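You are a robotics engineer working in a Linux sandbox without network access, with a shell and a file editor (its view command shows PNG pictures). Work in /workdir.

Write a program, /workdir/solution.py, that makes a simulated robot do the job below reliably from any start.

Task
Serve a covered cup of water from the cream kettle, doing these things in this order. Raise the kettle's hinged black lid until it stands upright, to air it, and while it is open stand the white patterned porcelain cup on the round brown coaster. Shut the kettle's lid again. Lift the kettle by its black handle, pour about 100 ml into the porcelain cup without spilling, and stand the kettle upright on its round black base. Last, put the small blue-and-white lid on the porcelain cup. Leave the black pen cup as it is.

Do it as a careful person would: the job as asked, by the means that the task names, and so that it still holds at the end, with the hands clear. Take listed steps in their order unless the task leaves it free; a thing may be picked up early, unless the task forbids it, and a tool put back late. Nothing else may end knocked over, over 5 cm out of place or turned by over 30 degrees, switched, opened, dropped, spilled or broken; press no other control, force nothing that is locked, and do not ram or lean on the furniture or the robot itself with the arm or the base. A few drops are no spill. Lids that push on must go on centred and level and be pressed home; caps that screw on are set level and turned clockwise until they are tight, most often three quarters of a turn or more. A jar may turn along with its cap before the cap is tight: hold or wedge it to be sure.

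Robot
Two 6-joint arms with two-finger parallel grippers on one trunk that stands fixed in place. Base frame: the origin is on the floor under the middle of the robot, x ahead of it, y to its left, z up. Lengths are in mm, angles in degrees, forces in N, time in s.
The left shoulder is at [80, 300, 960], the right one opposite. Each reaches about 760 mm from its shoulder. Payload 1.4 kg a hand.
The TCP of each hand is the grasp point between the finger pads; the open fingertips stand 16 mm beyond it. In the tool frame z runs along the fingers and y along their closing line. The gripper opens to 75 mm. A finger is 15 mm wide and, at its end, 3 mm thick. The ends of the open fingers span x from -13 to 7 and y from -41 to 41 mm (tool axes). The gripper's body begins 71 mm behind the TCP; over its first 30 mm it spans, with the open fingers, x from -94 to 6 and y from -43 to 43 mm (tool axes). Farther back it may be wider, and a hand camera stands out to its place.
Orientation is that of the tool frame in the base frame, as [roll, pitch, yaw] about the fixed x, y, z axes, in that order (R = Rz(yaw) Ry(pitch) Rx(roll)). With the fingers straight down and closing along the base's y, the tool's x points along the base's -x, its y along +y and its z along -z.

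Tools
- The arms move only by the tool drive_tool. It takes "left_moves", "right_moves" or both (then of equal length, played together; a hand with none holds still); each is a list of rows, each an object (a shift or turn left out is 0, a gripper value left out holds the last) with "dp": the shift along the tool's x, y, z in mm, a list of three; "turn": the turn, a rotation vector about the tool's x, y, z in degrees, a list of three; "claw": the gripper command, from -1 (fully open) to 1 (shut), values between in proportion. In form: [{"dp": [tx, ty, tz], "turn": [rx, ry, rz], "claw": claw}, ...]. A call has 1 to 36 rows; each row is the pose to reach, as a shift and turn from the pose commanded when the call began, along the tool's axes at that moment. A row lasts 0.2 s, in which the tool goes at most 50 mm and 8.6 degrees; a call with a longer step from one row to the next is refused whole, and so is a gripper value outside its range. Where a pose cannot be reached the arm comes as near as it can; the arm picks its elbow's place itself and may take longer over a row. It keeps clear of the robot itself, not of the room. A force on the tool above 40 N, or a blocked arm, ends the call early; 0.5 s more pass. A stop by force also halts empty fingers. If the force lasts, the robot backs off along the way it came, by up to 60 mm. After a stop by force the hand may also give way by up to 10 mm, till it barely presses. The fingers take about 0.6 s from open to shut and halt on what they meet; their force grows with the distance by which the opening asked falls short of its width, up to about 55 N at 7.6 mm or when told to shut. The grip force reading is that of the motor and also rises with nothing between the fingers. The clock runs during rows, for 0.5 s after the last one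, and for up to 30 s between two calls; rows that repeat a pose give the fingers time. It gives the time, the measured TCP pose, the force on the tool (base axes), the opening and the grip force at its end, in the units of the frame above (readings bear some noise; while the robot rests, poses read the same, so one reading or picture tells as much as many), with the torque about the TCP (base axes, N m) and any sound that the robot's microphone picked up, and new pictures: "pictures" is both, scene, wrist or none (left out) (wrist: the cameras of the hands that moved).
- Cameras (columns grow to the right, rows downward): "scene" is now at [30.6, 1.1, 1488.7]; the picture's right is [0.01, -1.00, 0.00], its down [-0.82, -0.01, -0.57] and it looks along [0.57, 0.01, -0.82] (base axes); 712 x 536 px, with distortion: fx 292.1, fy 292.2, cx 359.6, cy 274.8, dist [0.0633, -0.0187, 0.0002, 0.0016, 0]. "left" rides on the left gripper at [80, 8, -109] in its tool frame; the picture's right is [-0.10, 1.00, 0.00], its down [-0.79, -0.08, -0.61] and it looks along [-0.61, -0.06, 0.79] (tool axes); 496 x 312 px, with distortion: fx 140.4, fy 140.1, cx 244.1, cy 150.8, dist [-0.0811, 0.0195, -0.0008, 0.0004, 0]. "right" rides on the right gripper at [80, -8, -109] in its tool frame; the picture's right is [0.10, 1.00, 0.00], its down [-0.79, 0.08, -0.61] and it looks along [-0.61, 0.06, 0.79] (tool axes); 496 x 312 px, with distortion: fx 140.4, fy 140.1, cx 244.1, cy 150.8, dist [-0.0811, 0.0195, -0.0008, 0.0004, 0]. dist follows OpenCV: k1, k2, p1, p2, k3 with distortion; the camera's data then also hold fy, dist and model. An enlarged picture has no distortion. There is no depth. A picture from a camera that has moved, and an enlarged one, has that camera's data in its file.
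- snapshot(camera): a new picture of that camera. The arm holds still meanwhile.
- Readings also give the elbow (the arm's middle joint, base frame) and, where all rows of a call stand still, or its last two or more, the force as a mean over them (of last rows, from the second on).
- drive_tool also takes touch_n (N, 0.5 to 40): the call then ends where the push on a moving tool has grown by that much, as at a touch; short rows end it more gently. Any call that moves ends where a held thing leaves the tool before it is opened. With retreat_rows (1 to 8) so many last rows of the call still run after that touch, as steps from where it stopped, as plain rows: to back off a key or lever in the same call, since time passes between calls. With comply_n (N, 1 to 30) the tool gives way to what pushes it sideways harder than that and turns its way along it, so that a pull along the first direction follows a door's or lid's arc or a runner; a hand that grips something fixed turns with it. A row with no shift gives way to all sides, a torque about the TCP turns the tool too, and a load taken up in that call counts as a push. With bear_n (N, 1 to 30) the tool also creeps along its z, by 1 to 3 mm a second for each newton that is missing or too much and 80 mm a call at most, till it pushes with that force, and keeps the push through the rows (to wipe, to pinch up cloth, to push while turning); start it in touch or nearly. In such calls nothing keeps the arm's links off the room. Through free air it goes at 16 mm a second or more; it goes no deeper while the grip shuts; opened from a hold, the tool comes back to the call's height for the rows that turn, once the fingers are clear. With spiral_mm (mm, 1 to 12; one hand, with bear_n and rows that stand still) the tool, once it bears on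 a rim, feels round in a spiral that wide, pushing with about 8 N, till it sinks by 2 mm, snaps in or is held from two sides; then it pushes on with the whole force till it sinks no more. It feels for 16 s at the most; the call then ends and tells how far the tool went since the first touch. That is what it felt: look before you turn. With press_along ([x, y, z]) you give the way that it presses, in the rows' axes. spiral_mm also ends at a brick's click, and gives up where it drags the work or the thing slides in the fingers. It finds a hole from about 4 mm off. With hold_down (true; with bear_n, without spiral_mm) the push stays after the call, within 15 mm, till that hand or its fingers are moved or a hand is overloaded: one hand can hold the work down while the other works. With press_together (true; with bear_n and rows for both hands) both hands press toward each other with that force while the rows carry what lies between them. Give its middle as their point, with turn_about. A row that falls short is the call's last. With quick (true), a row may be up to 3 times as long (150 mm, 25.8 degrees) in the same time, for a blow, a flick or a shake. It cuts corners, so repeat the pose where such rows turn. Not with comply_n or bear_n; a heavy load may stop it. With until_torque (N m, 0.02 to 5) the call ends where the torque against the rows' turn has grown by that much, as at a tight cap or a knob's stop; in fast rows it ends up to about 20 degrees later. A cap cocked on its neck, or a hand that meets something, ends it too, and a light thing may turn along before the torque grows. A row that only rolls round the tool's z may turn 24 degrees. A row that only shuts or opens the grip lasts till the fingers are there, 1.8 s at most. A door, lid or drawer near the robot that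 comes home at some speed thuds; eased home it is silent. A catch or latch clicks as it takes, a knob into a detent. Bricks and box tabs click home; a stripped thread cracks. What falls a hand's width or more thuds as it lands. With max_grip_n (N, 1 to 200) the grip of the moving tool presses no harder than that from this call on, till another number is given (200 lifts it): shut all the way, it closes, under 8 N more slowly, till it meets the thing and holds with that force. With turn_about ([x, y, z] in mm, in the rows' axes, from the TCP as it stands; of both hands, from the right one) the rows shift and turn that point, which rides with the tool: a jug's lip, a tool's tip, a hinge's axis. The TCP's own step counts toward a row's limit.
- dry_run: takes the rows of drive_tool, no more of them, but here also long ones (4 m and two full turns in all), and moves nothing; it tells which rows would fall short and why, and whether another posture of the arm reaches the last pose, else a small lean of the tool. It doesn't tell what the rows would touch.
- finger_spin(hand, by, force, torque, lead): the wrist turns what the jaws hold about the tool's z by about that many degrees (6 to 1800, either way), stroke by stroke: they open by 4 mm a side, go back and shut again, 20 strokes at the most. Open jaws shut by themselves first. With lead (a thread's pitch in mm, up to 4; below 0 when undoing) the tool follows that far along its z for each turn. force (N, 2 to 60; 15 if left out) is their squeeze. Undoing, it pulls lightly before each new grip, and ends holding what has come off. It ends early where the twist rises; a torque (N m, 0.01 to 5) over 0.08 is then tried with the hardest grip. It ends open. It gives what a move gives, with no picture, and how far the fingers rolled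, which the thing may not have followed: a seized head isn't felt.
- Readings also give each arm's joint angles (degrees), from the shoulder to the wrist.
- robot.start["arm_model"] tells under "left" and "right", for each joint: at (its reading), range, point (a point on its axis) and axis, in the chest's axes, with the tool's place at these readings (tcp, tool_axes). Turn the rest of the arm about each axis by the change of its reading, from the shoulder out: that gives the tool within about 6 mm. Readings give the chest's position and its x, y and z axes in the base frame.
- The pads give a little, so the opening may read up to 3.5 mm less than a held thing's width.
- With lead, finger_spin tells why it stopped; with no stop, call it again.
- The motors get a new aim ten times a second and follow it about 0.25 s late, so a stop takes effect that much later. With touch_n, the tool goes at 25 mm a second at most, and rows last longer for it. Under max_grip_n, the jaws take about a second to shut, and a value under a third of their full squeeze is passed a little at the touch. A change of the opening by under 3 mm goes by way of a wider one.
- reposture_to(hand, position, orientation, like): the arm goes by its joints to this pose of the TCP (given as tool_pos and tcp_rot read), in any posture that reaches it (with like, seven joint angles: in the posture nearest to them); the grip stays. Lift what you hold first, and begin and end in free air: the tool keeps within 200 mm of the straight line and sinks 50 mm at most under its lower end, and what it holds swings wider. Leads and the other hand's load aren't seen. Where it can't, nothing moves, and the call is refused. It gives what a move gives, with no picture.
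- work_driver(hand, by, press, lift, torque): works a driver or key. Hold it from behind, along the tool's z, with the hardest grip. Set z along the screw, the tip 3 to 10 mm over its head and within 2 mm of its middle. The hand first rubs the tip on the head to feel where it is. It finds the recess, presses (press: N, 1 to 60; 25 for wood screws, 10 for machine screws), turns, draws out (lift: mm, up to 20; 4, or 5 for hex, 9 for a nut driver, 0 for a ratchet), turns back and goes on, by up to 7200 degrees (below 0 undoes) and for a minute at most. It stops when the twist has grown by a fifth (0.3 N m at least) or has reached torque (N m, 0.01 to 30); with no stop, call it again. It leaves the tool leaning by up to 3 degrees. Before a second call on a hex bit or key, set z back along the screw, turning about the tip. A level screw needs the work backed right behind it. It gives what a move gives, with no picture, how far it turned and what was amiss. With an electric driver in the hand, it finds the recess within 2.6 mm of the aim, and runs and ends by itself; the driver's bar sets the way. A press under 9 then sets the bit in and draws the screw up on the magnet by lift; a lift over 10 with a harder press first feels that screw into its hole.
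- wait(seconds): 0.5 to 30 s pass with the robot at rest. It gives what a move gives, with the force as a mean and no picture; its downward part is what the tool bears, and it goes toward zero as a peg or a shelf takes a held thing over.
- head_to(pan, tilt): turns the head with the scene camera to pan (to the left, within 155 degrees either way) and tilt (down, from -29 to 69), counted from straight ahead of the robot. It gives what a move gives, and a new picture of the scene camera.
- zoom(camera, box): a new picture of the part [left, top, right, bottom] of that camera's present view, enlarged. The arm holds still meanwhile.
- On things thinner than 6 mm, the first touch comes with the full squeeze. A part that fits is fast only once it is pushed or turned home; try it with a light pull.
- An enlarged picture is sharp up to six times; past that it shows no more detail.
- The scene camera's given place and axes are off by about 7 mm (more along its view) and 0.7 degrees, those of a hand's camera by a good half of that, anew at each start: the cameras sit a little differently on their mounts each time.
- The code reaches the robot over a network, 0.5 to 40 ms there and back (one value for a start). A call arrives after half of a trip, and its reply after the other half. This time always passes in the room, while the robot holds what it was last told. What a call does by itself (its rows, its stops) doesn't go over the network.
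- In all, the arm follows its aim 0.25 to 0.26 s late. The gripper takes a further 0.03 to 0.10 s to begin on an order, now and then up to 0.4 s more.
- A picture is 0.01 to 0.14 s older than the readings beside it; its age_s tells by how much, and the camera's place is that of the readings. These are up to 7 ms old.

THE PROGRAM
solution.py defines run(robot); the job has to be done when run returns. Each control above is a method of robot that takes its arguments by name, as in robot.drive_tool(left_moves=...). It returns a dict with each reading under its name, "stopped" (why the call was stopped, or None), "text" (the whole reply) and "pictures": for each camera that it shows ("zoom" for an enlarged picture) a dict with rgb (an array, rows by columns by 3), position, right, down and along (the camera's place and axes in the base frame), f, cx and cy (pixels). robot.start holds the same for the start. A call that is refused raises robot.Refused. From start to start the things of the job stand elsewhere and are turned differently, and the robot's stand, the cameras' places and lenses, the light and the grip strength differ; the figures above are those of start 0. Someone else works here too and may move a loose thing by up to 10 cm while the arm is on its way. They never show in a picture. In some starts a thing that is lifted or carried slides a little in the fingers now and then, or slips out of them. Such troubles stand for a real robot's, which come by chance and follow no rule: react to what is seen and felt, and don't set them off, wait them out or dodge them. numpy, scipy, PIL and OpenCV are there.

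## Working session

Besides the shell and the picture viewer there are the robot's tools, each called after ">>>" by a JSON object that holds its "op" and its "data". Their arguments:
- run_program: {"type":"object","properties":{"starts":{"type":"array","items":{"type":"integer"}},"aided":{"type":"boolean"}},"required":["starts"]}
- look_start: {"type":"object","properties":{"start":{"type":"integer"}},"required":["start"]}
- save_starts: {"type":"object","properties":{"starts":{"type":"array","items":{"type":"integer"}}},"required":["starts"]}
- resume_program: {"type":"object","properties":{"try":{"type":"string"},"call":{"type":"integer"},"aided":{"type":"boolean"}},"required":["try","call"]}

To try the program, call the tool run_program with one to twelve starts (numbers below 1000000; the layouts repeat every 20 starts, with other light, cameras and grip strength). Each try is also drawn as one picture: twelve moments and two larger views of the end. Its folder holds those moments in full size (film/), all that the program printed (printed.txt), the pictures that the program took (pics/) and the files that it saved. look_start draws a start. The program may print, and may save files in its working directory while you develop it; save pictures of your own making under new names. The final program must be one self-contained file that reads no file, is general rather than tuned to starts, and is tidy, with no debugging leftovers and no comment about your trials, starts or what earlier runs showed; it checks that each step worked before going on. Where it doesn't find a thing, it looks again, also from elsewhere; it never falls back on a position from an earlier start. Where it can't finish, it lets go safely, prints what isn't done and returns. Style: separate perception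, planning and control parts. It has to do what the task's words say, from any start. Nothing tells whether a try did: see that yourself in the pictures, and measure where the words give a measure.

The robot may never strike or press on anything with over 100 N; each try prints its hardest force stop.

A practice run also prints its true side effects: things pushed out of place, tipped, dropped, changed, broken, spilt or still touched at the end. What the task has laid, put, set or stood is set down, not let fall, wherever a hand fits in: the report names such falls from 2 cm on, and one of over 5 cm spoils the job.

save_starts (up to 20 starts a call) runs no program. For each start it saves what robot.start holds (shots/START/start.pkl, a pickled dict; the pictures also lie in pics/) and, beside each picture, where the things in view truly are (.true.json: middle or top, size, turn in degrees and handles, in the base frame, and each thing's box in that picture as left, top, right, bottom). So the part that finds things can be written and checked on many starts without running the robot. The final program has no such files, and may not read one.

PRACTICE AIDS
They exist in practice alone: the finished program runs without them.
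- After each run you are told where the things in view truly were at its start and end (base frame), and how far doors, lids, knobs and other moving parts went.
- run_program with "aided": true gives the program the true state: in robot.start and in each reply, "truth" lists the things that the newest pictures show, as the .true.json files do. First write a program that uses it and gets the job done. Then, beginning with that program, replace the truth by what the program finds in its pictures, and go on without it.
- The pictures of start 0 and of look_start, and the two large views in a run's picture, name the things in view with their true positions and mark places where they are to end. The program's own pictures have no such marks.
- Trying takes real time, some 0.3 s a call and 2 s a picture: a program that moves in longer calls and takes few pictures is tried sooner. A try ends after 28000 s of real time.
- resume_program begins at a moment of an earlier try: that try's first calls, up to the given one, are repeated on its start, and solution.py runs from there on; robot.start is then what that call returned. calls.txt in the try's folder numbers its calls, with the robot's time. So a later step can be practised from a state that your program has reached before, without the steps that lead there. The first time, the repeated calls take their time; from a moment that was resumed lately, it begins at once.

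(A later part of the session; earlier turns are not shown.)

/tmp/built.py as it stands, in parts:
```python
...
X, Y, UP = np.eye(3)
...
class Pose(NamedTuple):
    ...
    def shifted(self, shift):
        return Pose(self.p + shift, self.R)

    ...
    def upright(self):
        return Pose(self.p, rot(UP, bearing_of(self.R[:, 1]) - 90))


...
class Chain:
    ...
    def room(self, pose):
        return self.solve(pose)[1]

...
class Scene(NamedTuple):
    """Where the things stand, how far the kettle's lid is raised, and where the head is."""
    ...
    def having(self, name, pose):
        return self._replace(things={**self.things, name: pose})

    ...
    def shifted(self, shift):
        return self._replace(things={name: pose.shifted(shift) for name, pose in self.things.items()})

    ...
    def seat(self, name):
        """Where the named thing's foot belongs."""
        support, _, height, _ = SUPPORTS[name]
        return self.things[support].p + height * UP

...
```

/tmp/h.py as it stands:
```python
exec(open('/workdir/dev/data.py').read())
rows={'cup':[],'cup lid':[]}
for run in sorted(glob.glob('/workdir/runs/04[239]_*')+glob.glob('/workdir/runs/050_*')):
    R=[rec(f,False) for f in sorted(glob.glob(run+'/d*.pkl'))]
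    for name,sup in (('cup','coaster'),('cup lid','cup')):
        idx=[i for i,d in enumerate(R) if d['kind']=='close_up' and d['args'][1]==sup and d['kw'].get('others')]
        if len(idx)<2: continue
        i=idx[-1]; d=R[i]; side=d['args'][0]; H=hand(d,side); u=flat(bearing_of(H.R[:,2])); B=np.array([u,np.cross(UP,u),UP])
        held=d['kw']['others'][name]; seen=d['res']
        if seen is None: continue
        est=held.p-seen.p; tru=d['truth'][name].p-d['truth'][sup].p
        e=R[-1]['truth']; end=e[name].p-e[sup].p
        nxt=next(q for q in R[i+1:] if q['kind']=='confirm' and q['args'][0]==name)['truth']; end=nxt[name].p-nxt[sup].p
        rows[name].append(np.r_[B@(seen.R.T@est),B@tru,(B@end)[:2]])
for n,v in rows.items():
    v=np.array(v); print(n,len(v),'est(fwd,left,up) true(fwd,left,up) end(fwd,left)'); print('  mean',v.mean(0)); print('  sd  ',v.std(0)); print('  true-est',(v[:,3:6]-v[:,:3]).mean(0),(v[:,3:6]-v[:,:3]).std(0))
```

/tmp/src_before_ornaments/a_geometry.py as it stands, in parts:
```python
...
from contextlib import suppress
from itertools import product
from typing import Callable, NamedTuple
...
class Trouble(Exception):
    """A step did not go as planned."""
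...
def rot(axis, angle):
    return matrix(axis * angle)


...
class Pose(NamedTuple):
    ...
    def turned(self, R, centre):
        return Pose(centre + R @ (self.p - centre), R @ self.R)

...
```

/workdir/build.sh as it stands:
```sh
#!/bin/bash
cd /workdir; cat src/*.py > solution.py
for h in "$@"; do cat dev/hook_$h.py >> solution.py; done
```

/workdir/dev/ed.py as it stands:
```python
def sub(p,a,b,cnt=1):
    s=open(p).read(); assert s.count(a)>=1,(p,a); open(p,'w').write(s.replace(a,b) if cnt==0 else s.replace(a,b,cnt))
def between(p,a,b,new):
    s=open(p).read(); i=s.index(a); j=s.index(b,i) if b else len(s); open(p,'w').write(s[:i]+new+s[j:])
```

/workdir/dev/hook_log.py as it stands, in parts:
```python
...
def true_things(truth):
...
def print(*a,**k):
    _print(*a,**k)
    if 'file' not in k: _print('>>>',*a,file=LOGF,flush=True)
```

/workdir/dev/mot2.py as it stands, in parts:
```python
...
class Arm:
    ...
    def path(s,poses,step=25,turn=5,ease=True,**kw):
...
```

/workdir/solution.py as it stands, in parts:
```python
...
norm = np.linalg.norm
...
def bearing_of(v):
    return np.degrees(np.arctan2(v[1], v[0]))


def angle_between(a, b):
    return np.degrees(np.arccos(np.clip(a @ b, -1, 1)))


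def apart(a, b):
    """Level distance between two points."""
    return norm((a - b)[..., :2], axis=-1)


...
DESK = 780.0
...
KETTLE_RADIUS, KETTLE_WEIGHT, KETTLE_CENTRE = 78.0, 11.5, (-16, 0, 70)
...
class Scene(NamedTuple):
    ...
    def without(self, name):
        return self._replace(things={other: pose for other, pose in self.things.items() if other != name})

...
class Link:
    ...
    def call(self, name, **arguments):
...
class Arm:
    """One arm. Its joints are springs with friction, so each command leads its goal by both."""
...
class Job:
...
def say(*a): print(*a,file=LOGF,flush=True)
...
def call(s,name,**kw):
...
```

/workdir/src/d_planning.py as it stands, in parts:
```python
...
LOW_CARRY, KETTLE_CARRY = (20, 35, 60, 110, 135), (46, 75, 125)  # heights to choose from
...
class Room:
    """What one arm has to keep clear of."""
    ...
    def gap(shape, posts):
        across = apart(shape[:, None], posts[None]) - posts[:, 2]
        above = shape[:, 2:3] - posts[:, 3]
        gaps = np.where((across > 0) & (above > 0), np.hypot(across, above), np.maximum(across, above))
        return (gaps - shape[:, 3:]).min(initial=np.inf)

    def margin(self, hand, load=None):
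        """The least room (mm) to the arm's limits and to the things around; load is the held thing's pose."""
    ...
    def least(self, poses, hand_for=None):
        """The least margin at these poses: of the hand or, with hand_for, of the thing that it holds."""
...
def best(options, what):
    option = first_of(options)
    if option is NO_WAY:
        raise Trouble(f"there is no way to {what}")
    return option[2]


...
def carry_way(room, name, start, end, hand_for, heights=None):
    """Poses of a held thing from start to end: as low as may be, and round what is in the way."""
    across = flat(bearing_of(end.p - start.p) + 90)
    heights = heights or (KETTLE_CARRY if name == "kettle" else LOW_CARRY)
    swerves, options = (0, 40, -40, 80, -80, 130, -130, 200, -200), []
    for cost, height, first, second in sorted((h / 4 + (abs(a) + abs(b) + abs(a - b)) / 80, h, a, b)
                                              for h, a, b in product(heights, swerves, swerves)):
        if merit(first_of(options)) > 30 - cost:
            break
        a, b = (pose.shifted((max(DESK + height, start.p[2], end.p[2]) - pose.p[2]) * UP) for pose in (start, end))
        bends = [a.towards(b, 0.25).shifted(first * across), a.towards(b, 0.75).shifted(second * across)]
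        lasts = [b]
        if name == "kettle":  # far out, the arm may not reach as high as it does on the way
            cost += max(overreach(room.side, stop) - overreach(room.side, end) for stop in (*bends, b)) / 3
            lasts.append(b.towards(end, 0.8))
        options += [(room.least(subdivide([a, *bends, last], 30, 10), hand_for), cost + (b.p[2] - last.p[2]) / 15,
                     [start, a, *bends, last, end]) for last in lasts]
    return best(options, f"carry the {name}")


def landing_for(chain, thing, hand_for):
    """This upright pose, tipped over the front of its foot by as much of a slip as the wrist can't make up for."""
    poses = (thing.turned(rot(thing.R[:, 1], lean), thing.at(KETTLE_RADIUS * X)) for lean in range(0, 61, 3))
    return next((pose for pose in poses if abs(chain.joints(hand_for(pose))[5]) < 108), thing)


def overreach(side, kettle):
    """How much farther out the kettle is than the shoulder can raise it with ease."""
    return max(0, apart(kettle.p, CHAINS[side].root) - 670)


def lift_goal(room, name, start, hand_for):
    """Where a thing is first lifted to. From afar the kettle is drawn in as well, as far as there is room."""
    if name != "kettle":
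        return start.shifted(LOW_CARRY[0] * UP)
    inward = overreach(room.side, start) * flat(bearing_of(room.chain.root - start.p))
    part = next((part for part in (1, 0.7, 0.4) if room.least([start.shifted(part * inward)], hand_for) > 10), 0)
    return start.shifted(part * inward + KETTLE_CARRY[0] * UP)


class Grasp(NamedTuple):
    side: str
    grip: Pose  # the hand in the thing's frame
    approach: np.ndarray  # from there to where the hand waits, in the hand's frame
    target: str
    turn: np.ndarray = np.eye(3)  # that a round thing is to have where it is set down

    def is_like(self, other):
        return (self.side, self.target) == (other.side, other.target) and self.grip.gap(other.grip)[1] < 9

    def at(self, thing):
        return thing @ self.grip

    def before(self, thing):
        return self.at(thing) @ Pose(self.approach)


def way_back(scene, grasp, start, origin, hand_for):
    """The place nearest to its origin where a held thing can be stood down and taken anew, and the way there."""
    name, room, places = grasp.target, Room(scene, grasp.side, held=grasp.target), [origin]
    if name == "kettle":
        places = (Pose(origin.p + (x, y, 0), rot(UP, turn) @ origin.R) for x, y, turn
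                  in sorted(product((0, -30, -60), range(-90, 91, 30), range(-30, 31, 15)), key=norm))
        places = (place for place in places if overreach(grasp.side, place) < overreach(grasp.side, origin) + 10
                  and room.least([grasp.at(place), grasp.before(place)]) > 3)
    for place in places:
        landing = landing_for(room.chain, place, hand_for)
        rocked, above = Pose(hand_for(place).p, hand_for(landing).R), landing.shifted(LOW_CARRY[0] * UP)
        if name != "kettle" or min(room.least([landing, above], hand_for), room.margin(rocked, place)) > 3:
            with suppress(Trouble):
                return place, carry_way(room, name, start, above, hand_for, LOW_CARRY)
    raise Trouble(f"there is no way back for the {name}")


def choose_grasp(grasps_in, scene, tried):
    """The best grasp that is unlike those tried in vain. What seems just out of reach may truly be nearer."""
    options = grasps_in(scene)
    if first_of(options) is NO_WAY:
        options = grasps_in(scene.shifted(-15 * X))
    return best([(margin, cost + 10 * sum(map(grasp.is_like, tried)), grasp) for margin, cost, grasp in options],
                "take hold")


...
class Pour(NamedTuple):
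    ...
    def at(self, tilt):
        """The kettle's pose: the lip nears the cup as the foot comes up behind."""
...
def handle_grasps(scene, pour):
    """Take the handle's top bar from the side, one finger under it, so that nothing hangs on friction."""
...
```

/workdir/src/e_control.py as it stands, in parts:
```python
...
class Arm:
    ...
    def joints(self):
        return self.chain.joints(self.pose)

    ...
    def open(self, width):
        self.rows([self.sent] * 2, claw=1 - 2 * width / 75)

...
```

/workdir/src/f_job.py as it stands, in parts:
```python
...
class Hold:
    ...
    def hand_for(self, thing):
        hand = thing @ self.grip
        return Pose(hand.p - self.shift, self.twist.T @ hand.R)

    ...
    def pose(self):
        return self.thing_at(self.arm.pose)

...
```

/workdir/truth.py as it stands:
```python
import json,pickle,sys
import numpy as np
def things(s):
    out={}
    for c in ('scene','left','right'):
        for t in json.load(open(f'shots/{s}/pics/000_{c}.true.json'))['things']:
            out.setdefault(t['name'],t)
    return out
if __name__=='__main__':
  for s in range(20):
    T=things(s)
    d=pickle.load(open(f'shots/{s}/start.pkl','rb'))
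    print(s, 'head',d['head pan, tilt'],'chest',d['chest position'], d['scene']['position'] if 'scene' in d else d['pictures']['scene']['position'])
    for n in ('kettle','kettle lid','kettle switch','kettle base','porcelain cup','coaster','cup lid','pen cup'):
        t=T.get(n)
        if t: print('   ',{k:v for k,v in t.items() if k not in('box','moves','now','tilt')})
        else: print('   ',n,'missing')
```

```bash
cat /tmp/bash_jobs.1000/d96810cc9c47/stdout /tmp/bash_jobs.1000/d96810cc9c47/stderr | cut -c1-330
```

```text
2
0 r lift 0,0,0/L0 0,0,0/L12 0,0,0/L24 0,0,0/L36 | mid 0,0,0/L0 0,0,0/L6 0,0,0/L21 0,0,15/L36 | pour 0,0,0/L0 0,0,0/L9 0,0,0/L24 0,0,0/L42 | base 0,0,0/L0 0,0,0/L9 0,0,0/L21 0,0,0/L39
1 r lift 0,0,0/L0 0,0,0/L6 0,0,0/L21 0,-30,30/L39 | mid 0,0,0/L0 0,0,0/L3 FAIL(m-24) 0,0,15/L39 | pour 0,0,0/L0 0,0,0/L9 0,0,0/L24 0,0,15/L36 | base 0,0,0/L0 0,0,0/L9 0,0,15/L24 0,0,15/L39
2 r lift 0,0,0/L0 0,0,0/L9 0,0,15/L24 0,0,-30/L27 | mid 0,0,0/L0 0,0,0/L6 0,0,0/L21 0,0,0/L36 | pour 0,0,0/L0 0,0,15/L9 0,0,0/L21 -30,30,-15/L30 | base 0,0,0/L0 0,0,0/L9 0,0,0/L21 0,0,0/L39
3 l lift 0,0,15/L0 0,0,15/L0 0,0,15/L24 0,0,15/L36 | mid 0,0,15/L0 0,0,15/L9 0,0,15/L27 0,0,15/L39 | pour 0,0,15/L0 0,0,15/L15 0,0,15/L21 0,0,15/L39 | base 0,0,15/L0 0,0,15/L9 0,0,15/L27 0,0,15/L36
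4 l lift 0,0,0/L0 0,0,0/L9 0,0,0/L18 0,0,15/L42 | mid 0,0,0/L0 0,0,0/L6 0,0,0/L24 0,0,0/L39 | pour 0,0,0/L0 0,0,0/L6 0,0,15/L24 0,0,15/L45 | base 0,0,0/L0 0,0,0/L9 0,0,0/L24 0,0,15/L42
5 r lift 0,0,0/L0 0,0,15/L6 0,0,15/L27 0,0,15/L36 | mid 0,0,0/L0 0,0,0/L9 0,0,15/L24 0,0,15/L39 | pour 0,0,0/L0 0,-30,15/L6 0,0,15/L21 0,0,15/L39 | base 0,0,0/L0 0,0,0/L9 0,0,0/L21 0,0,15/L42
6 l lift 0,0,0/L0 0,0,0/L9 0,0,0/L21 0,0,0/L39 | mid 0,0,0/L0 0,0,0/L9 0,0,0/L24 FAIL(m-23) | pour 0,0,0/L0 0,0,0/L6 0,0,0/L21 0,0,0/L39 | base 0,0,0/L0 0,0,0/L9 0,0,0/L21 0,0,0/L36
7 l lift 0,0,0/L0 0,0,0/L9 0,0,0/L21 0,0,0/L39 | mid 0,0,0/L0 0,0,0/L12 FAIL(m-26) 0,0,0/L42 | pour 0,0,0/L0 0,0,0/L9 0,0,0/L27 0,0,0/L39 | base 0,0,0/L0 0,0,0/L9 0,0,0/L24 0,0,0/L36
8 l lift 0,0,30/L0 0,0,30/L9 0,0,30/L24 0,0,30/L39 | mid 0,0,30/L0 0,0,30/L9 0,0,30/L30 0,0,30/L42 | pour 0,0,30/L0 0,0,30/L6 0,-60,30/L30 0,-60,30/L42 | base 0,0,30/L0 0,0,30/L12 0,0,30/L30 0,0,30/L42
9 r lift 0,0,0/L0 0,0,0/L12 0,0,0/L24 0,0,15/L39 | mid 0,0,0/L0 0,0,0/L12 0,0,0/L24 0,0,15/L39 | pour 0,0,0/L0 0,0,0/L9 0,0,0/L18 0,0,0/L36 | base 0,0,0/L0 0,0,0/L9 0,0,0/L24 0,0,15/L36
10 r lift 0,0,0/L0 0,0,0/L9 0,0,0/L24 0,0,0/L39 | mid 0,0,0/L0 0,0,0/L6 FAIL(m-24) 0,0,-15/L30 | pour 0,0,0/L0 0,0,0/L6 0,0,0/L21 FAIL(m-28) | base 0,0,0/L0 0,0,0/L6 0,0,-15/L24 0,0,-15/L33
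11 r lift 0,0,0/L0 0,0,0/L9 0,0,0/L21 0,0,15/L42 | mid 0,0,0/L0 0,0,0/L6 0,0,0/L24 0,0,15/L42 | pour 0,0,0/L0 0,0,0/L9 0,0,0/L24 0,0,0/L36 | base 0,0,0/L0 0,0,0/L6 0,0,0/L24 0,0,0/L33
12 l lift 0,-90,0/L0 0,-60,0/L9 0,-90,0/L24 0,-60,0/L39 | mid 0,-60,0/L0 0,-60,0/L6 -30,-60,15/L27 0,-60,0/L39 | pour 0,-60,0/L0 0,-90,-15/L9 -30,-30,15/L27 0,-60,0/L36
13 r lift 0,0,0/L0 0,0,0/L6 0,0,0/L24 0,0,30/L36 | mid 0,0,0/L0 0,0,0/L9 0,0,0/L24 0,0,0/L36 | pour 0,0,0/L0 0,0,0/L6 0,0,0/L24 0,0,15/L42 | base 0,0,0/L0 0,0,0/L15 0,0,0/L24 0,0,0/L39
14 r lift 0,0,0/L0 0,0,15/L9 0,0,0/L24 0,0,15/L39 | mid 0,0,0/L0 0,0,0/L9 0,0,0/L21 0,0,15/L39 | pour 0,0,0/L0 0,0,0/L12 0,0,0/L24 0,0,0/L36 | base 0,0,0/L0 0,0,0/L6 0,0,0/L21 0,0,15/L39
15 r lift 0,0,30/L0 0,0,30/L3 0,0,30/L21 0,0,30/L42 | mid 0,0,30/L0 0,0,30/L9 0,0,30/L27 0,0,30/L36 | pour 0,0,30/L0 0,0,30/L12 0,0,30/L24 0,0,30/L39 | base 0,0,30/L0 0,0,30/L6 0,0,30/L21 0,0,30/L39
16 r lift 0,0,0/L0 0,0,0/L9 0,0,0/L21 0,0,15/L39 | mid 0,0,0/L0 0,0,0/L6 0,0,0/L21 0,0,15/L36 | pour 0,0,0/L0 0,0,0/L9 0,0,0/L21 0,0,0/L36 | base 0,0,0/L0 0,0,0/L9 0,0,0/L21 0,0,0/L36
17 l lift 0,0,0/L0 0,0,0/L6 0,0,15/L27 0,0,15/L36 | mid 0,0,0/L0 0,0,15/L9 FAIL(m-32) -30,0,30/L39 | pour 0,0,0/L0 0,0,0/L9 0,0,0/L24 0,0,0/L36 | base 0,0,0/L0 0,0,15/L6 0,0,15/L24 0,0,15/L36
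18 r lift 0,0,0/L0 0,0,0/L3 0,0,0/L21 0,0,0/L39 | mid 0,0,0/L0 0,0,0/L6 0,0,0/L24 0,0,0/L39 | pour 0,0,0/L0 0,0,0/L9 0,0,0/L27 0,0,15/L39 | base 0,0,0/L0 0,0,0/L9 0,0,0/L24 0,0,0/L39
19 r lift 0,0,0/L0 0,0,-15/L3 0,0,15/L24 0,0,15/L36 | mid 0,0,0/L0 0,0,-15/L9 0,0,0/L21 0,0,15/L36 | pour 0,0,0/L0 0,0,15/L9 0,0,15/L24 0,0,15/L36 | base 0,0,0/L0 0,0,15/L9 0,0,0/L21 0,0,15/L36

real	13m54.663s
user	26m57.589s
sys	0m0.702s
```

```bash
cd /workdir; cat > /tmp/t.py <<'EOF'
import sys,time
S=list(map(int,sys.argv[1:])); sys.argv=['x']
exec(open('/workdir/dev/plantest.py').read())
for s in S:
    T=true_things(things(s).values()); T.setdefault('base',Pose(np.array([724,-219,780.]))); th={n:T[n] for n in ('kettle','cup','cup lid','coaster','base','pen cup') if n in T}; th['kettle']=th['kettle'].upright()
    sc=Scene(th,0,np.array([35,0,1495.])); sc=sc.having('cup',Pose(sc.seat('cup')))
    g=best(handle_grasps(sc,True),'g'); O=th['kettle']; room=Room(sc,g.side,held='kettle'); r2=Room(sc,g.side,'kettle')
    print(s,g.side,'held',room.margin(g.at(O)),room.margin(g.before(O)),room.margin(g.at(O),O),room.margin(g.at(O.shifted(20*UP)),O.shifted(20*UP)),'free',r2.margin(g.at(O)),r2.margin(g.before(O)),room.chain.joints(g.at(O)),room.chain.joints(g.before(O)))
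EOF
cd /tmp; timeout 200 python /tmp/t.py 3 8 12 15
```

```text
3 left held 37.484220165814264 -134.88404292327846 37.484220165814264 40.333333333333336 free 25.20554367630806 21.185992846120257 [-13.5  45.1 107.1 -62.1  15.5  90. ] [-17.1  34.5 129.9 -74.4  19.1  90. ]
8 left held 7.198347846560561 -180.7889953597271 7.198347846560561 27.383547691588472 free 25.89206187635235 13.535167440045484 [-11.9  38.8 120.4 -69.2  23.9  90. ] [-18.   29.9 140.2 -80.1  30.   90. ]
12 left held 13.301094105600972 -154.88220370189367 13.301094105600972 32.99101467497424 free 20.219001666513385 17.85296604968439 [-41.2  39.9 118.2 -68.1  40.3 -90. ] [-50.2  32.5 134.4 -76.9  49.3 -90. ]
15 right held 15.07496470757087 -173.7046463386788 15.07496470757087 34.640796303511095 free 20.219001666513385 14.715892276886867 [ 20.6  40.1 117.6 -67.7 -18.6  90. ] [ 25.3  30.6 138.7 -79.2 -23.3  90. ]
```

```bash
cd /workdir; cat > /tmp/e3.py <<'EOF'
exec(open('/workdir/dev/ed.py').read())
A,P,C,J='src/a_geometry.py','src/d_planning.py','src/e_control.py','src/f_job.py'
sub(A,'from itertools import product','from itertools import islice, product')
between(P,'def way_back(','def choose_grasp(','')
between(P,'def landing_for(','def overreach(','')
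s=open(P).read().rstrip('\n')+'''


def landing_for(chain, thing, hand_for):
    """This upright pose, tipped over the front of its foot by as much of a slip as the wrist can't make up for."""
    poses = (thing.turned(rot(thing.R[:, 1], lean), thing.at(KETTLE_RADIUS * X)) for lean in range(0, 61, 3))
    return next((pose for pose in poses if abs(chain.joints(hand_for(pose))[5]) < 108), thing)


def rocking_places(scene, grasp, origin, hand_for):
    """Places, nearest to its origin first, with room to rock the kettle on to its foot and to take it anew."""
    laden = Room(scene, grasp.side, held="kettle")
    for x, y, turn in sorted(product((0, -30, -60), range(-90, 91, 30), range(-30, 31, 15)), key=norm):
        place = Pose(origin.p + (x, y, 0), rot(UP, turn) @ origin.R)
        landing, free = landing_for(laden.chain, place, hand_for), Room(scene.without("kettle"), grasp.side)
        margin = min(laden.least([landing, landing.shifted(LOW_CARRY[0] * UP)], hand_for),
                     laden.margin(Pose(hand_for(place).p, hand_for(landing).R), place),
                     free.least([grasp.at(place), grasp.before(place)]))
        if margin > 3 and overreach(grasp.side, place) < overreach(grasp.side, origin) + 10:
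            yield place


def way_back(scene, grasp, start, origin, hand_for):
    """Where a held thing is to be stood down again, and a low way there."""
    room, places = Room(scene, grasp.side, held=grasp.target), [origin]
    if landing_for(room.chain, origin, hand_for).gap(origin)[1] > 1:
        places = [*islice(rocking_places(scene, grasp, origin, hand_for), 4), origin]
    for place in places:
        with suppress(Trouble):
            above = landing_for(room.chain, place, hand_for).shifted(LOW_CARRY[0] * UP)
            return place, carry_way(room, grasp.target, start, above, hand_for, LOW_CARRY)
    raise Trouble(f"there is no way back for the {grasp.target}")

'''
open(P,'w').write(s+'\n')
sub(P,'''    laden = Room(scene, grasp.side, held="kettle")
    for x, y''','''    laden, free = Room(scene, grasp.side, held="kettle"), Room(scene.without("kettle"), grasp.side)
    for x, y''')
sub(P,'''        landing, free = landing_for(laden.chain, place, hand_for), Room(scene.without("kettle"), grasp.side)
''','''        landing = landing_for(laden.chain, place, hand_for)
''')
sub(P,'''    heights = heights or (KETTLE_CARRY if name == "kettle" else LOW_CARRY)
''','''    heights = heights or (KETTLE_CARRY if name == "kettle" else LOW_CARRY)
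    lows = [pose.p[2] + (name == "kettle") * KETTLE_RADIUS * min(pose.R[2, 0], 0) for pose in (start, end)]
''')
sub(P,'''        a, b = (pose.shifted((max(DESK + height, start.p[2], end.p[2]) - pose.p[2]) * UP) for pose in (start, end))
''','''        a, b = (pose.shifted((max(DESK + height, *lows) - low) * UP) for pose, low in zip((start, end), lows))
''')
EOF
python /tmp/e3.py; tail -c 200 src/d_planning.py | cat -A | tail -5; ./build.sh log; grep -n -B4 "^# Control" solution.py | cat -A | cut -c1-80
cd /tmp; time (for s in 1 6 7 10 11 12 17 8; do echo $s; done | OMP_NUM_THREADS=1 xargs -P 2 -I{} timeout 200 python /workdir/dev/sliptest.py {} 2>&1 | sort -n | cut -c1-300)
```

```text
ce, hand_for).shifted(LOW_CARRY[0] * UP)$
            return place, carry_way(room, grasp.target, start, above, hand_for, LOW_CARRY)$
    raise Trouble(f"there is no way back for the {grasp.target}")$
$
$
1289-    raise Trouble(f"there is no way back for the {grasp.target}")$
1290-$
1291-$
1292-# =========================================================================
1293:# Control$
1 r lift 0,0,0/L0 0,0,0/L6 0,0,0/L21 0,-30,30/L39 | mid 0,0,0/L0 0,0,0/L3 0,0,0/L24 0,0,15/L39 | pour 0,0,0/L0 0,0,0/L9 0,0,0/L24 0,0,15/L36 | base 0,0,0/L0 0,0,0/L9 0,0,15/L24 0,0,15/L39
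6 l lift 0,0,0/L0 0,0,0/L9 0,0,0/L21 0,0,0/L39 | mid 0,0,0/L0 0,0,0/L9 0,0,0/L24 0,0,0/L36 | pour 0,0,0/L0 0,0,0/L6 0,0,0/L21 0,0,0/L39 | base 0,0,0/L0 0,0,0/L9 0,0,0/L21 0,0,0/L36
7 l lift 0,0,0/L0 0,0,0/L9 0,0,0/L21 0,0,0/L39 | mid 0,0,0/L0 0,0,0/L12 0,0,0/L24 0,0,0/L42 | pour 0,0,0/L0 0,0,0/L9 0,0,0/L27 0,0,0/L39 | base 0,0,0/L0 0,0,0/L9 0,0,0/L24 0,0,0/L36
8 l lift 0,0,0/L0 0,0,15/L9 0,0,15/L24 0,0,15/L39 | mid 0,0,0/L0 0,0,15/L6 0,0,30/L30 0,0,30/L42 | pour 0,0,0/L0 0,0,15/L6 0,-60,30/L30 0,-60,30/L42 | base 0,0,0/L0 0,0,30/L12 0,0,30/L30 0,0,15/L39
10 r lift 0,0,0/L0 0,0,0/L9 0,0,0/L24 0,0,0/L39 | mid 0,0,0/L0 0,0,0/L6 0,0,0/L24 0,0,-15/L30 | pour 0,0,0/L0 0,0,0/L6 0,0,0/L21 0,0,-15/L30 | base 0,0,0/L0 0,0,0/L6 0,0,-15/L24 0,0,-15/L33
11 r lift 0,0,0/L0 0,0,0/L9 0,0,0/L21 0,0,15/L42 | mid 0,0,0/L0 0,0,0/L6 0,0,0/L24 0,0,15/L42 | pour 0,0,0/L0 0,0,0/L9 0,0,0/L24 0,0,0/L36 | base 0,0,0/L0 0,0,0/L6 0,0,0/L24 0,0,0/L33
12 l lift 0,0,0/L0 0,0,-30/L9 0,0,-30/L27 0,0,-30/L39 | mid 0,0,0/L0 0,0,-15/L6 0,-30,-30/L27 0,0,-30/L39 | pour 0,0,0/L0 0,-30,-30/L9 0,0,0/L24 0,0,-15/L36
17 l lift 0,0,0/L0 0,0,0/L6 0,0,15/L27 0,0,15/L36 | mid 0,0,0/L0 0,0,-15/L9 0,0,0/L24 0,0,-15/L39 | pour 0,0,0/L0 0,0,0/L9 0,0,0/L24 0,0,0/L36 | base 0,0,0/L0 0,0,-15/L6 0,0,15/L24 0,0,-15/L36
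real	5m29.673s
user	10m44.919s
sys	0m0.390s
```

```bash
cd /workdir
python - <<'EOF'
import sys; sys.path.insert(0,'/workdir')
from truth import things
for s in (11,3,12,2,7,5):
    t=things(s); print(s,[round(x) for x in t['porcelain cup']['centre'][:2]])
EOF
cat > dev/hook_slip2.py <<'EOF'

# dev: weakens the grip once at a chosen phase of carrying the kettle; the phase goes by the layout
_jump = Arm.jump; SLIP = {'done': False, 'job': None}; _ji = Job.__init__
def ji(s, r):
    _ji(s, r); SLIP['job'] = s; c = true_things(r.start['truth'])['cup'].p
    SLIP['phase'] = next((v for k, v in PHASES.items() if norm(c[:2] - k) < 3), None); say('phase', SLIP['phase'])
Job.__init__ = ji
PHASES = @@
def jump(s, command):
    _jump(s, command); job = SLIP['job']
    if s.weight > 11 and not SLIP['done'] and job.hold:
        k = job.hold.pose; tilt = angle_between(k.R[:, 2], UP); ph = SLIP['phase']
        hit = (ph == 'lift' and k.p[2] > DESK + 35 or ph == 'mid' and apart(k.p, job.origin.p) > 100 or ph == 'tilt40' and tilt > 40
               or ph == 'base' and job.served > 80 and apart(k.p, job.scene.things['base'].p) < 110 and tilt < 8)
        if hit:
            SLIP['done'] = True; say('>>> SLIP INJECTED', ph)
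            s.link.call('drive_tool', **{s.side + '_moves': [{'claw': 1.0}]}, max_grip_n=3, until_torque=5)
            s.link.call('drive_tool', **{s.side + '_moves': [{'claw': 1.0}]}, max_grip_n=200, until_torque=5)
Arm.jump = jump
_wb = way_back
def way_back(*a):
    t = _time.process_time(); g, w = _wb(*a)
    say('>>> way back', g.p, round(bearing_of(g.R[:, 0])), [(p.p.round().tolist(), round(angle_between(p.R[:, 2], UP))) for p in (w[0], w[2], w[-1])], round(_time.process_time() - t, 1)); return g, w
EOF
python - <<'EOF'
import sys; sys.path.insert(0,'/workdir')
from truth import things
ph={3:'lift',12:'lift',2:'mid',7:'mid',5:'base',0:'tilt40'}
d={tuple(round(x) for x in things(s)['porcelain cup']['centre'][:2]):v for s,v in ph.items()}
p='/workdir/dev/hook_slip2.py'; s=open(p).read().replace('@@',repr(d)); open(p,'w').write(s); print(d)
EOF
./build.sh log slip2; cd /tmp; python -c "exec(open('/workdir/solution.py').read())"
```

```text
11 [676, -264]
3 [626, 38]
12 [503, -275]
2 [697, -282]
7 [729, -81]
5 [698, -235]
{(626, 38): 'lift', (503, -275): 'lift', (697, -282): 'mid', (729, -81): 'mid', (698, -235): 'base', (737, -275): 'tilt40'}
```

>>> {"op": "run_program", "data": {"starts": [311,323,322], "aided": true}}

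```text
start 311: the program ran to its end; ended at 346 s after 410 calls; force stops 0; side effects: none; picture: runs/057_start311/film.png
truly, at the start (base frame, mm): kettle lid middle [711.0, 67.0, 979.0], turned to -0.0 degrees (shut 0.0, open 82.0); porcelain cup middle [676.0, -264.0, 823.0], turned -173.0 degrees; coaster middle [539.0, -68.0, 784.0], turned 97.0 degrees; kettle middle [710.0, 39.0, 878.0], turned -90.0 degrees; kettle base top [800.0, -110.0, 797.0], turned 90.0 degrees; cup lid middle [550.0, -194.0, 796.0], turned 86.0 degrees; pen cup middle [615.0, -435.0, 836.0], turned -90.0 degrees; receipt pad middle [548.0, 513.0, 798.0], turned -98.0 degrees; envelope middle [550.0, 511.0, 794.0], turned -105.0 degrees; envelope middle [551.0, 509.0, 790.0], turned -110.0 degrees; notebook middle [615.0, -485.0, 783.0], turned -90.0 degrees; kettle switch middle [613.0, 15.0, 802.0], turned to -0.0 degrees (shut 0.0, open 14.0); paper stack middle [684.0, 515.0, 784.0], turned -93.0 degrees; tissue roll middle [705.0, 562.0, 839.0], turned -90.0 degrees; brass windmill middle [735.0, -550.0, 921.0], turned -125.0 degrees; windmill rotor middle [722.0, -541.0, 1011.0], turned to 0.0 degrees (shut 0.0, open 360.0)
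truly, at the end (base frame, mm): kettle lid middle [795.0, -114.0, 995.0], turned to -0.0 degrees (shut 0.0, open 82.0); porcelain cup middle [542.0, -67.0, 830.0], turned -151.0 degrees; coaster middle [539.0, -68.0, 784.0], turned 97.0 degrees; kettle middle [785.0, -140.0, 894.0], turned -110.0 degrees; cup lid middle [543.0, -64.0, 889.0], turned 100.0 degrees; receipt pad middle [548.0, 513.0, 798.0], turned -98.0 degrees; envelope middle [550.0, 511.0, 794.0], turned -105.0 degrees; envelope middle [551.0, 509.0, 790.0], turned -110.0 degrees; pen cup middle [615.0, -435.0, 836.0], turned -90.0 degrees
truly, parts that move: kettle lid turns from 0 (shut) to 82 (open) degrees: -0 at the start, -0 to 82 on the way, -0 at the end; kettle switch turns from 0 (shut) to 14 (open) degrees: -0 at the start, -0 to -0 on the way, 0 at the end; windmill rotor turns from 0 (shut) to 360 (open) degrees: 0 at the start, 0 to 0 on the way, 0 at the end; right shallow desk drawer slides from 0 (shut) to 360 (open) mm: 0 at the start, 0 to 0 on the way, 0 at the end; right top desk drawer slides from 0 (shut) to 360 (open) mm: 0 at the start, 0 to 0 on the way, 0 at the end; remote cooler key slides from 0 (shut) to 3 (open) mm: -0 at the start, -0 to -0 on the way, -0 at the end
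Done: the covered cup holds about 102 ml.

start 323: the program ran to its end; ended at 457 s after 515 calls; force stops 0; side effects: none; picture: runs/057_start323/film.png
truly, at the start (base frame, mm): kettle lid middle [661.0, 317.0, 979.0], turned to -0.0 degrees (shut 0.0, open 82.0); porcelain cup middle [626.0, 38.0, 823.0], turned 7.0 degrees; coaster middle [480.0, 161.0, 784.0], turned -138.0 degrees; kettle middle [660.0, 289.0, 878.0], turned -90.0 degrees; kettle base top [790.0, 74.0, 797.0], turned 180.0 degrees; cup lid middle [516.0, -15.0, 796.0], turned 9.0 degrees; kettle switch middle [563.0, 265.0, 802.0], turned to -0.0 degrees (shut 0.0, open 14.0); notebook middle [565.0, -235.0, 783.0], turned -90.0 degrees; pen cup middle [565.0, -185.0, 836.0], turned -90.0 degrees; brass windmill middle [685.0, -300.0, 921.0], turned -125.0 degrees; windmill rotor middle [672.0, -291.0, 1011.0], turned to 0.0 degrees (shut 0.0, open 360.0); guardian lion middle [785.0, -404.0, 907.0], turned 2.0 degrees; sample album middle [825.0, -350.0, 807.0], turned -93.0 degrees
truly, at the end (base frame, mm): kettle lid middle [785.0, 67.0, 995.0], turned to -0.0 degrees (shut 0.0, open 82.0); porcelain cup middle [484.0, 159.0, 830.0], turned 15.0 degrees; coaster middle [480.0, 161.0, 784.0], turned -138.0 degrees; kettle middle [763.0, 50.0, 894.0], turned -142.0 degrees; cup lid middle [484.0, 159.0, 889.0], turned 28.0 degrees; pen cup middle [565.0, -185.0, 836.0], turned -90.0 degrees; notebook middle [565.0, -235.0, 783.0], turned -90.0 degrees; windmill rotor middle [672.0, -291.0, 1011.0], turned to 0.0 degrees (shut 0.0, open 360.0)
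truly, parts that move: kettle lid turns from 0 (shut) to 82 (open) degrees: -0 at the start, -0 to 82 on the way, -0 at the end; kettle switch turns from 0 (shut) to 14 (open) degrees: -0 at the start, -0 to -0 on the way, 0 at the end; windmill rotor turns from 0 (shut) to 360 (open) degrees: 0 at the start, 0 to 0 on the way, 0 at the end; right top desk drawer slides from 0 (shut) to 360 (open) mm: 0 at the start, 0 to 0 on the way, 0 at the end; remote cooler key slides from 0 (shut) to 3 (open) mm: -0 at the start, -0 to -0 on the way, -0 at the end
While trying to put the lid on the cup: the cup lid is not in the fingers, which are 0 mm apart.
Done: the covered cup holds about 105 ml.

start 322: the program ran to its end; ended at 695 s after 798 calls; force stops 6, the hardest at 40 N; side effects: none; picture: runs/057_start322/film.png
truly, at the start (base frame, mm): kettle lid middle [711.0, 67.0, 979.0], turned to -0.0 degrees (shut 0.0, open 82.0); porcelain cup middle [697.0, -282.0, 823.0], turned 109.0 degrees; coaster middle [531.0, -144.0, 784.0], turned 5.0 degrees; kettle middle [710.0, 39.0, 878.0], turned -90.0 degrees; kettle base top [800.0, -110.0, 797.0], turned 90.0 degrees; cup lid middle [526.0, -287.0, 796.0], turned 94.0 degrees; pen cup middle [615.0, -435.0, 836.0], turned -90.0 degrees; receipt pad middle [548.0, 513.0, 798.0], turned -98.0 degrees; envelope middle [550.0, 511.0, 794.0], turned -105.0 degrees; envelope middle [551.0, 509.0, 790.0], turned -110.0 degrees; notebook middle [615.0, -485.0, 783.0], turned -90.0 degrees; kettle switch middle [613.0, 15.0, 802.0], turned to -0.0 degrees (shut 0.0, open 14.0); paper stack middle [684.0, 515.0, 784.0], turned -93.0 degrees; tissue roll middle [705.0, 562.0, 839.0], turned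 -90.0 degrees; brass windmill middle [735.0, -550.0, 921.0], turned -125.0 degrees; windmill rotor middle [722.0, -541.0, 1011.0], turned to 0.0 degrees (shut 0.0, open 360.0)
truly, at the end (base frame, mm): kettle lid middle [804.0, -129.0, 995.0], turned to -0.0 degrees (shut 0.0, open 82.0); porcelain cup middle [535.0, -142.0, 830.0], turned 125.0 degrees; coaster middle [533.0, -141.0, 784.0], turned 4.0 degrees; kettle middle [798.0, -156.0, 894.0], turned -100.0 degrees; cup lid middle [535.0, -141.0, 889.0], turned 111.0 degrees; receipt pad middle [548.0, 513.0, 798.0], turned -98.0 degrees; envelope middle [550.0, 511.0, 794.0], turned -105.0 degrees; envelope middle [551.0, 509.0, 790.0], turned -110.0 degrees; pen cup middle [615.0, -435.0, 836.0], turned -90.0 degrees
truly, parts that move: kettle lid turns from 0 (shut) to 82 (open) degrees: -0 at the start, -0 to 82 on the way, -0 at the end; kettle switch turns from 0 (shut) to 14 (open) degrees: -0 at the start, -0 to -0 on the way, 0 at the end; windmill rotor turns from 0 (shut) to 360 (open) degrees: 0 at the start, 0 to 0 on the way, 0 at the end; right top desk drawer slides from 0 (shut) to 360 (open) mm: 0 at the start, 0 to 0 on the way, 0 at the end; remote power key slides from 0 (shut) to 3 (open) mm: -0 at the start, -0 to -0 on the way, -0 at the end
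While trying to pour the water: the kettle has slipped in the fingers.
While trying to pour the water: stopped (right hand): the force on the tool passed its limit at 40 N (the readings are from after the stop); the commanded pose is now the measured one.
While putting the kettle back: stopped (right hand): the force on the tool passed its limit at 40 N (the readings are from after the stop); the commanded pose is now the measured one.
While putting the kettle back: stopped (right hand): the force on the tool passed its limit at 40 N (the readings are from after the stop); the commanded pose is now the measured one.
While putting the kettle back: stopped (right hand): the force on the tool passed its limit at 40 N (the readings are from after the stop); the commanded pose is now the measured one.
While putting the kettle back: there is no way back for the kettle.
While putting the kettle back: stopped (right hand): the force on the tool passed its limit at 40 N (the readings are from after the stop); the commanded pose is now the measured one.
While putting the kettle back: stopped (right hand): the force on the tool passed its limit at 40 N (the readings are from after the stop); the commanded pose is now the measured one.
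While trying to pour the water: the kettle has slipped in the fingers.
Done: the covered cup holds about 103 ml.
```

```bash
cd /workdir; f=runs/057_start323/log.txt; n=$(grep -n "SLIP INJ" $f | cut -d: -f1); sed -n "$((n-2)),$((n+7))p" $f | sed 's/ q \[.*lead \[.*\] W/ W/' | cut -c1-200; echo ======; f=runs/057_start322/log.txt; grep -n ">>>" $f | cut -c1-200; n=$(grep -n "SLIP INJ" $f | cut -d: -f1); sed -n "$((n-1)),$((n+8))p" $f | sed 's/ q \[.*lead \[.*\] W/ W/' | cut -c1-200
```

```text
    #159 169.9 repo l [653.3 238.5 981.7] F [  2.1  -0.1 -16. ] w 24.3 55.1   W 11.5 goalerr [-0.3 -1.9 -6.7]
    #160 170.6 repo l [652.9 238.  997. ] F [  0.8   0.1 -15.5] w 24.3 54.6   W 11.5 goalerr [-0.2 -2.3 -3. ]
>>> SLIP INJECTED lift
    #161 172.6 driv l [654.2 221.5 982.4] F [ 0.3 -2.5 -2.3] w 31.7 2.6 stopped in row 1 (left hand): the arm was blocked; the commanded pose is now the measured one ['stopped in row 1 (left hand): th
    #162 173.8 driv l [652.4 221.6 968. ] F [-1.5 -2.2  0.4] w 24.0 53.7  
    #163 174.6 repo l [652.5 238.3 997.2] F [  4.2  -1.4 -16.4] w 23.8 53.3   W 11.5 goalerr [ -0.2  -2.  -14.4]
d063 175.7 follow kettle 0.70/0.31 err [-8.5  0.9  4.1] [-0.2  0.5 -1.6] moved [ 8.6 -0.3 -5.3] [-4.2 -0.9  1. ] tilt 3.2  0.1s 
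d064 176.8 follow kettle 0.67/0.31 err [-7.8  1.5  4.4] [-0.1  0.4 -1. ] moved [0.5 0.9 0.1] [-0.1 -0.2  0.5] tilt 3.4  1.5s 
    #168 182.3 repo l [ 654.2  240.3 1026.1] F [  0.8  -0.5 -13.7] w 23.8 53.1   W 11.5 goalerr [1.5 0.1 3.1]
    #169 183.0 repo l [ 654.   240.8 1036. ] F [  1.9  -1.  -19.2] w 23.8 53.1   W 11.5 goalerr [1.3 0.7 1.7]
======
167:>>> SLIP INJECTED mid
171:>>> While trying to pour the water: the kettle has slipped in the fingers.
173:>>> way back [710.1  54.8 774.8] 91 [([577.0, -69.0, 799.0], 22), ([610.0, -38.0, 899.0], 16), ([710.0, 55.0, 795.0], 0)] 0.8
312:>>> While trying to pour the water: stopped (right hand): the force on the tool passed its limit at 40 N (the readings are from after the stop); the commanded pose is now the measured one.
314:>>> way back [776.8  35.3 774.4] 94 [([772.0, 30.0, 776.0], 2), ([743.0, 58.0, 816.0], 1), ([777.0, 35.0, 794.0], 0)] 1.8
318:>>> While putting the kettle back: stopped (right hand): the force on the tool passed its limit at 40 N (the readings are from after the stop); the commanded pose is now the measured one.
320:>>> way back [776.8  35.3 774.4] 94 [([767.0, 25.0, 776.0], 2), ([769.0, 28.0, 816.0], 1), ([777.0, 35.0, 794.0], 0)] 1.7
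331:>>> While putting the kettle back: stopped (right hand): the force on the tool passed its limit at 40 N (the readings are from after the stop); the commanded pose is now the measured one.
333:>>> way back [776.8  35.3 774.4] 94 [([773.0, 31.0, 775.0], 1), ([744.0, 59.0, 841.0], 1), ([777.0, 35.0, 794.0], 0)] 1.6
346:>>> While putting the kettle back: stopped (right hand): the force on the tool passed its limit at 40 N (the readings are from after the stop); the commanded pose is now the measured one.
348:>>> While putting the kettle back: there is no way back for the kettle.
359:>>> While putting the kettle back: stopped (right hand): the force on the tool passed its limit at 40 N (the readings are from after the stop); the commanded pose is now the measured one.
374:>>> While putting the kettle back: stopped (right hand): the force on the tool passed its limit at 40 N (the readings are from after the stop); the commanded pose is now the measured one.
416:>>> While trying to pour the water: the kettle has slipped in the fingers.
418:>>> way back [761.6  31.2 774.5] 97 [([713.0, 12.0, 802.0], 3), ([725.0, 16.0, 817.0], 2), ([762.0, 31.0, 794.0], 0)] 2.3
714:>>> Done: the covered cup holds about 103 ml.
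    #188 187.5 repo r [ 634.2  -86.2 1120.2] F [ 15.5   6.  -12.1] w 24.1 55.9   W 11.5 goalerr [ 0.7 -2.2  1.3]
>>> SLIP INJECTED mid
    #189 189.4 driv r [ 631.   -88.5 1022.8] F [-2.5 -1.9 -8.4] w 36.0 4.8 stopped in row 1 (right hand): the arm was blocked; the commanded pose is now the measured one ['stopped in row 1 (right hand
    #190 191.1 driv r [ 631.4 -106.9 1000.5] F [-0.2 -3.4  0.1] w 26.5 46.3 stopped in row 1 (right hand): the arm was blocked; the commanded pose is now the measured one ['stopped in row 1 (right han
d065 192.1 follow kettle 0.34/0.64 err [-56.5 -24.1  -8.8] [-3.5 16.9 -3.2] moved [ -6.  -30.8 -10.5] [-2.8  8.2  2.5] tilt 23.9 IGNORED 1.8s 
>>> While trying to pour the water: the kettle has slipped in the fingers.
d066 194.9 follow kettle 0.33/0.64 err [-55.4 -24.5  -9.3] [-3.6 16.8 -3.2] moved [ -5.2 -30.7 -11.2] [-2.9  8.1  2.5] tilt 23.7 IGNORED 1.8s 
>>> way back [710.1  54.8 774.8] 91 [([577.0, -69.0, 799.0], 22), ([610.0, -38.0, 899.0], 16), ([710.0, 55.0, 795.0], 0)] 0.8
    #195 198.5 repo r [ 637.2  -84.5 1111.2] F [  0.9   0.  -15.2] w 26.5 56.3   W 11.5 goalerr [ 3.8  0.4 -7.4]
    #196 199.3 repo r [ 633.3  -86.6 1106.8] F [  0.    0.7 -15.9] w 26.5 56.2   W 11.5 goalerr [  0.3   1.9 -10.8]
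```

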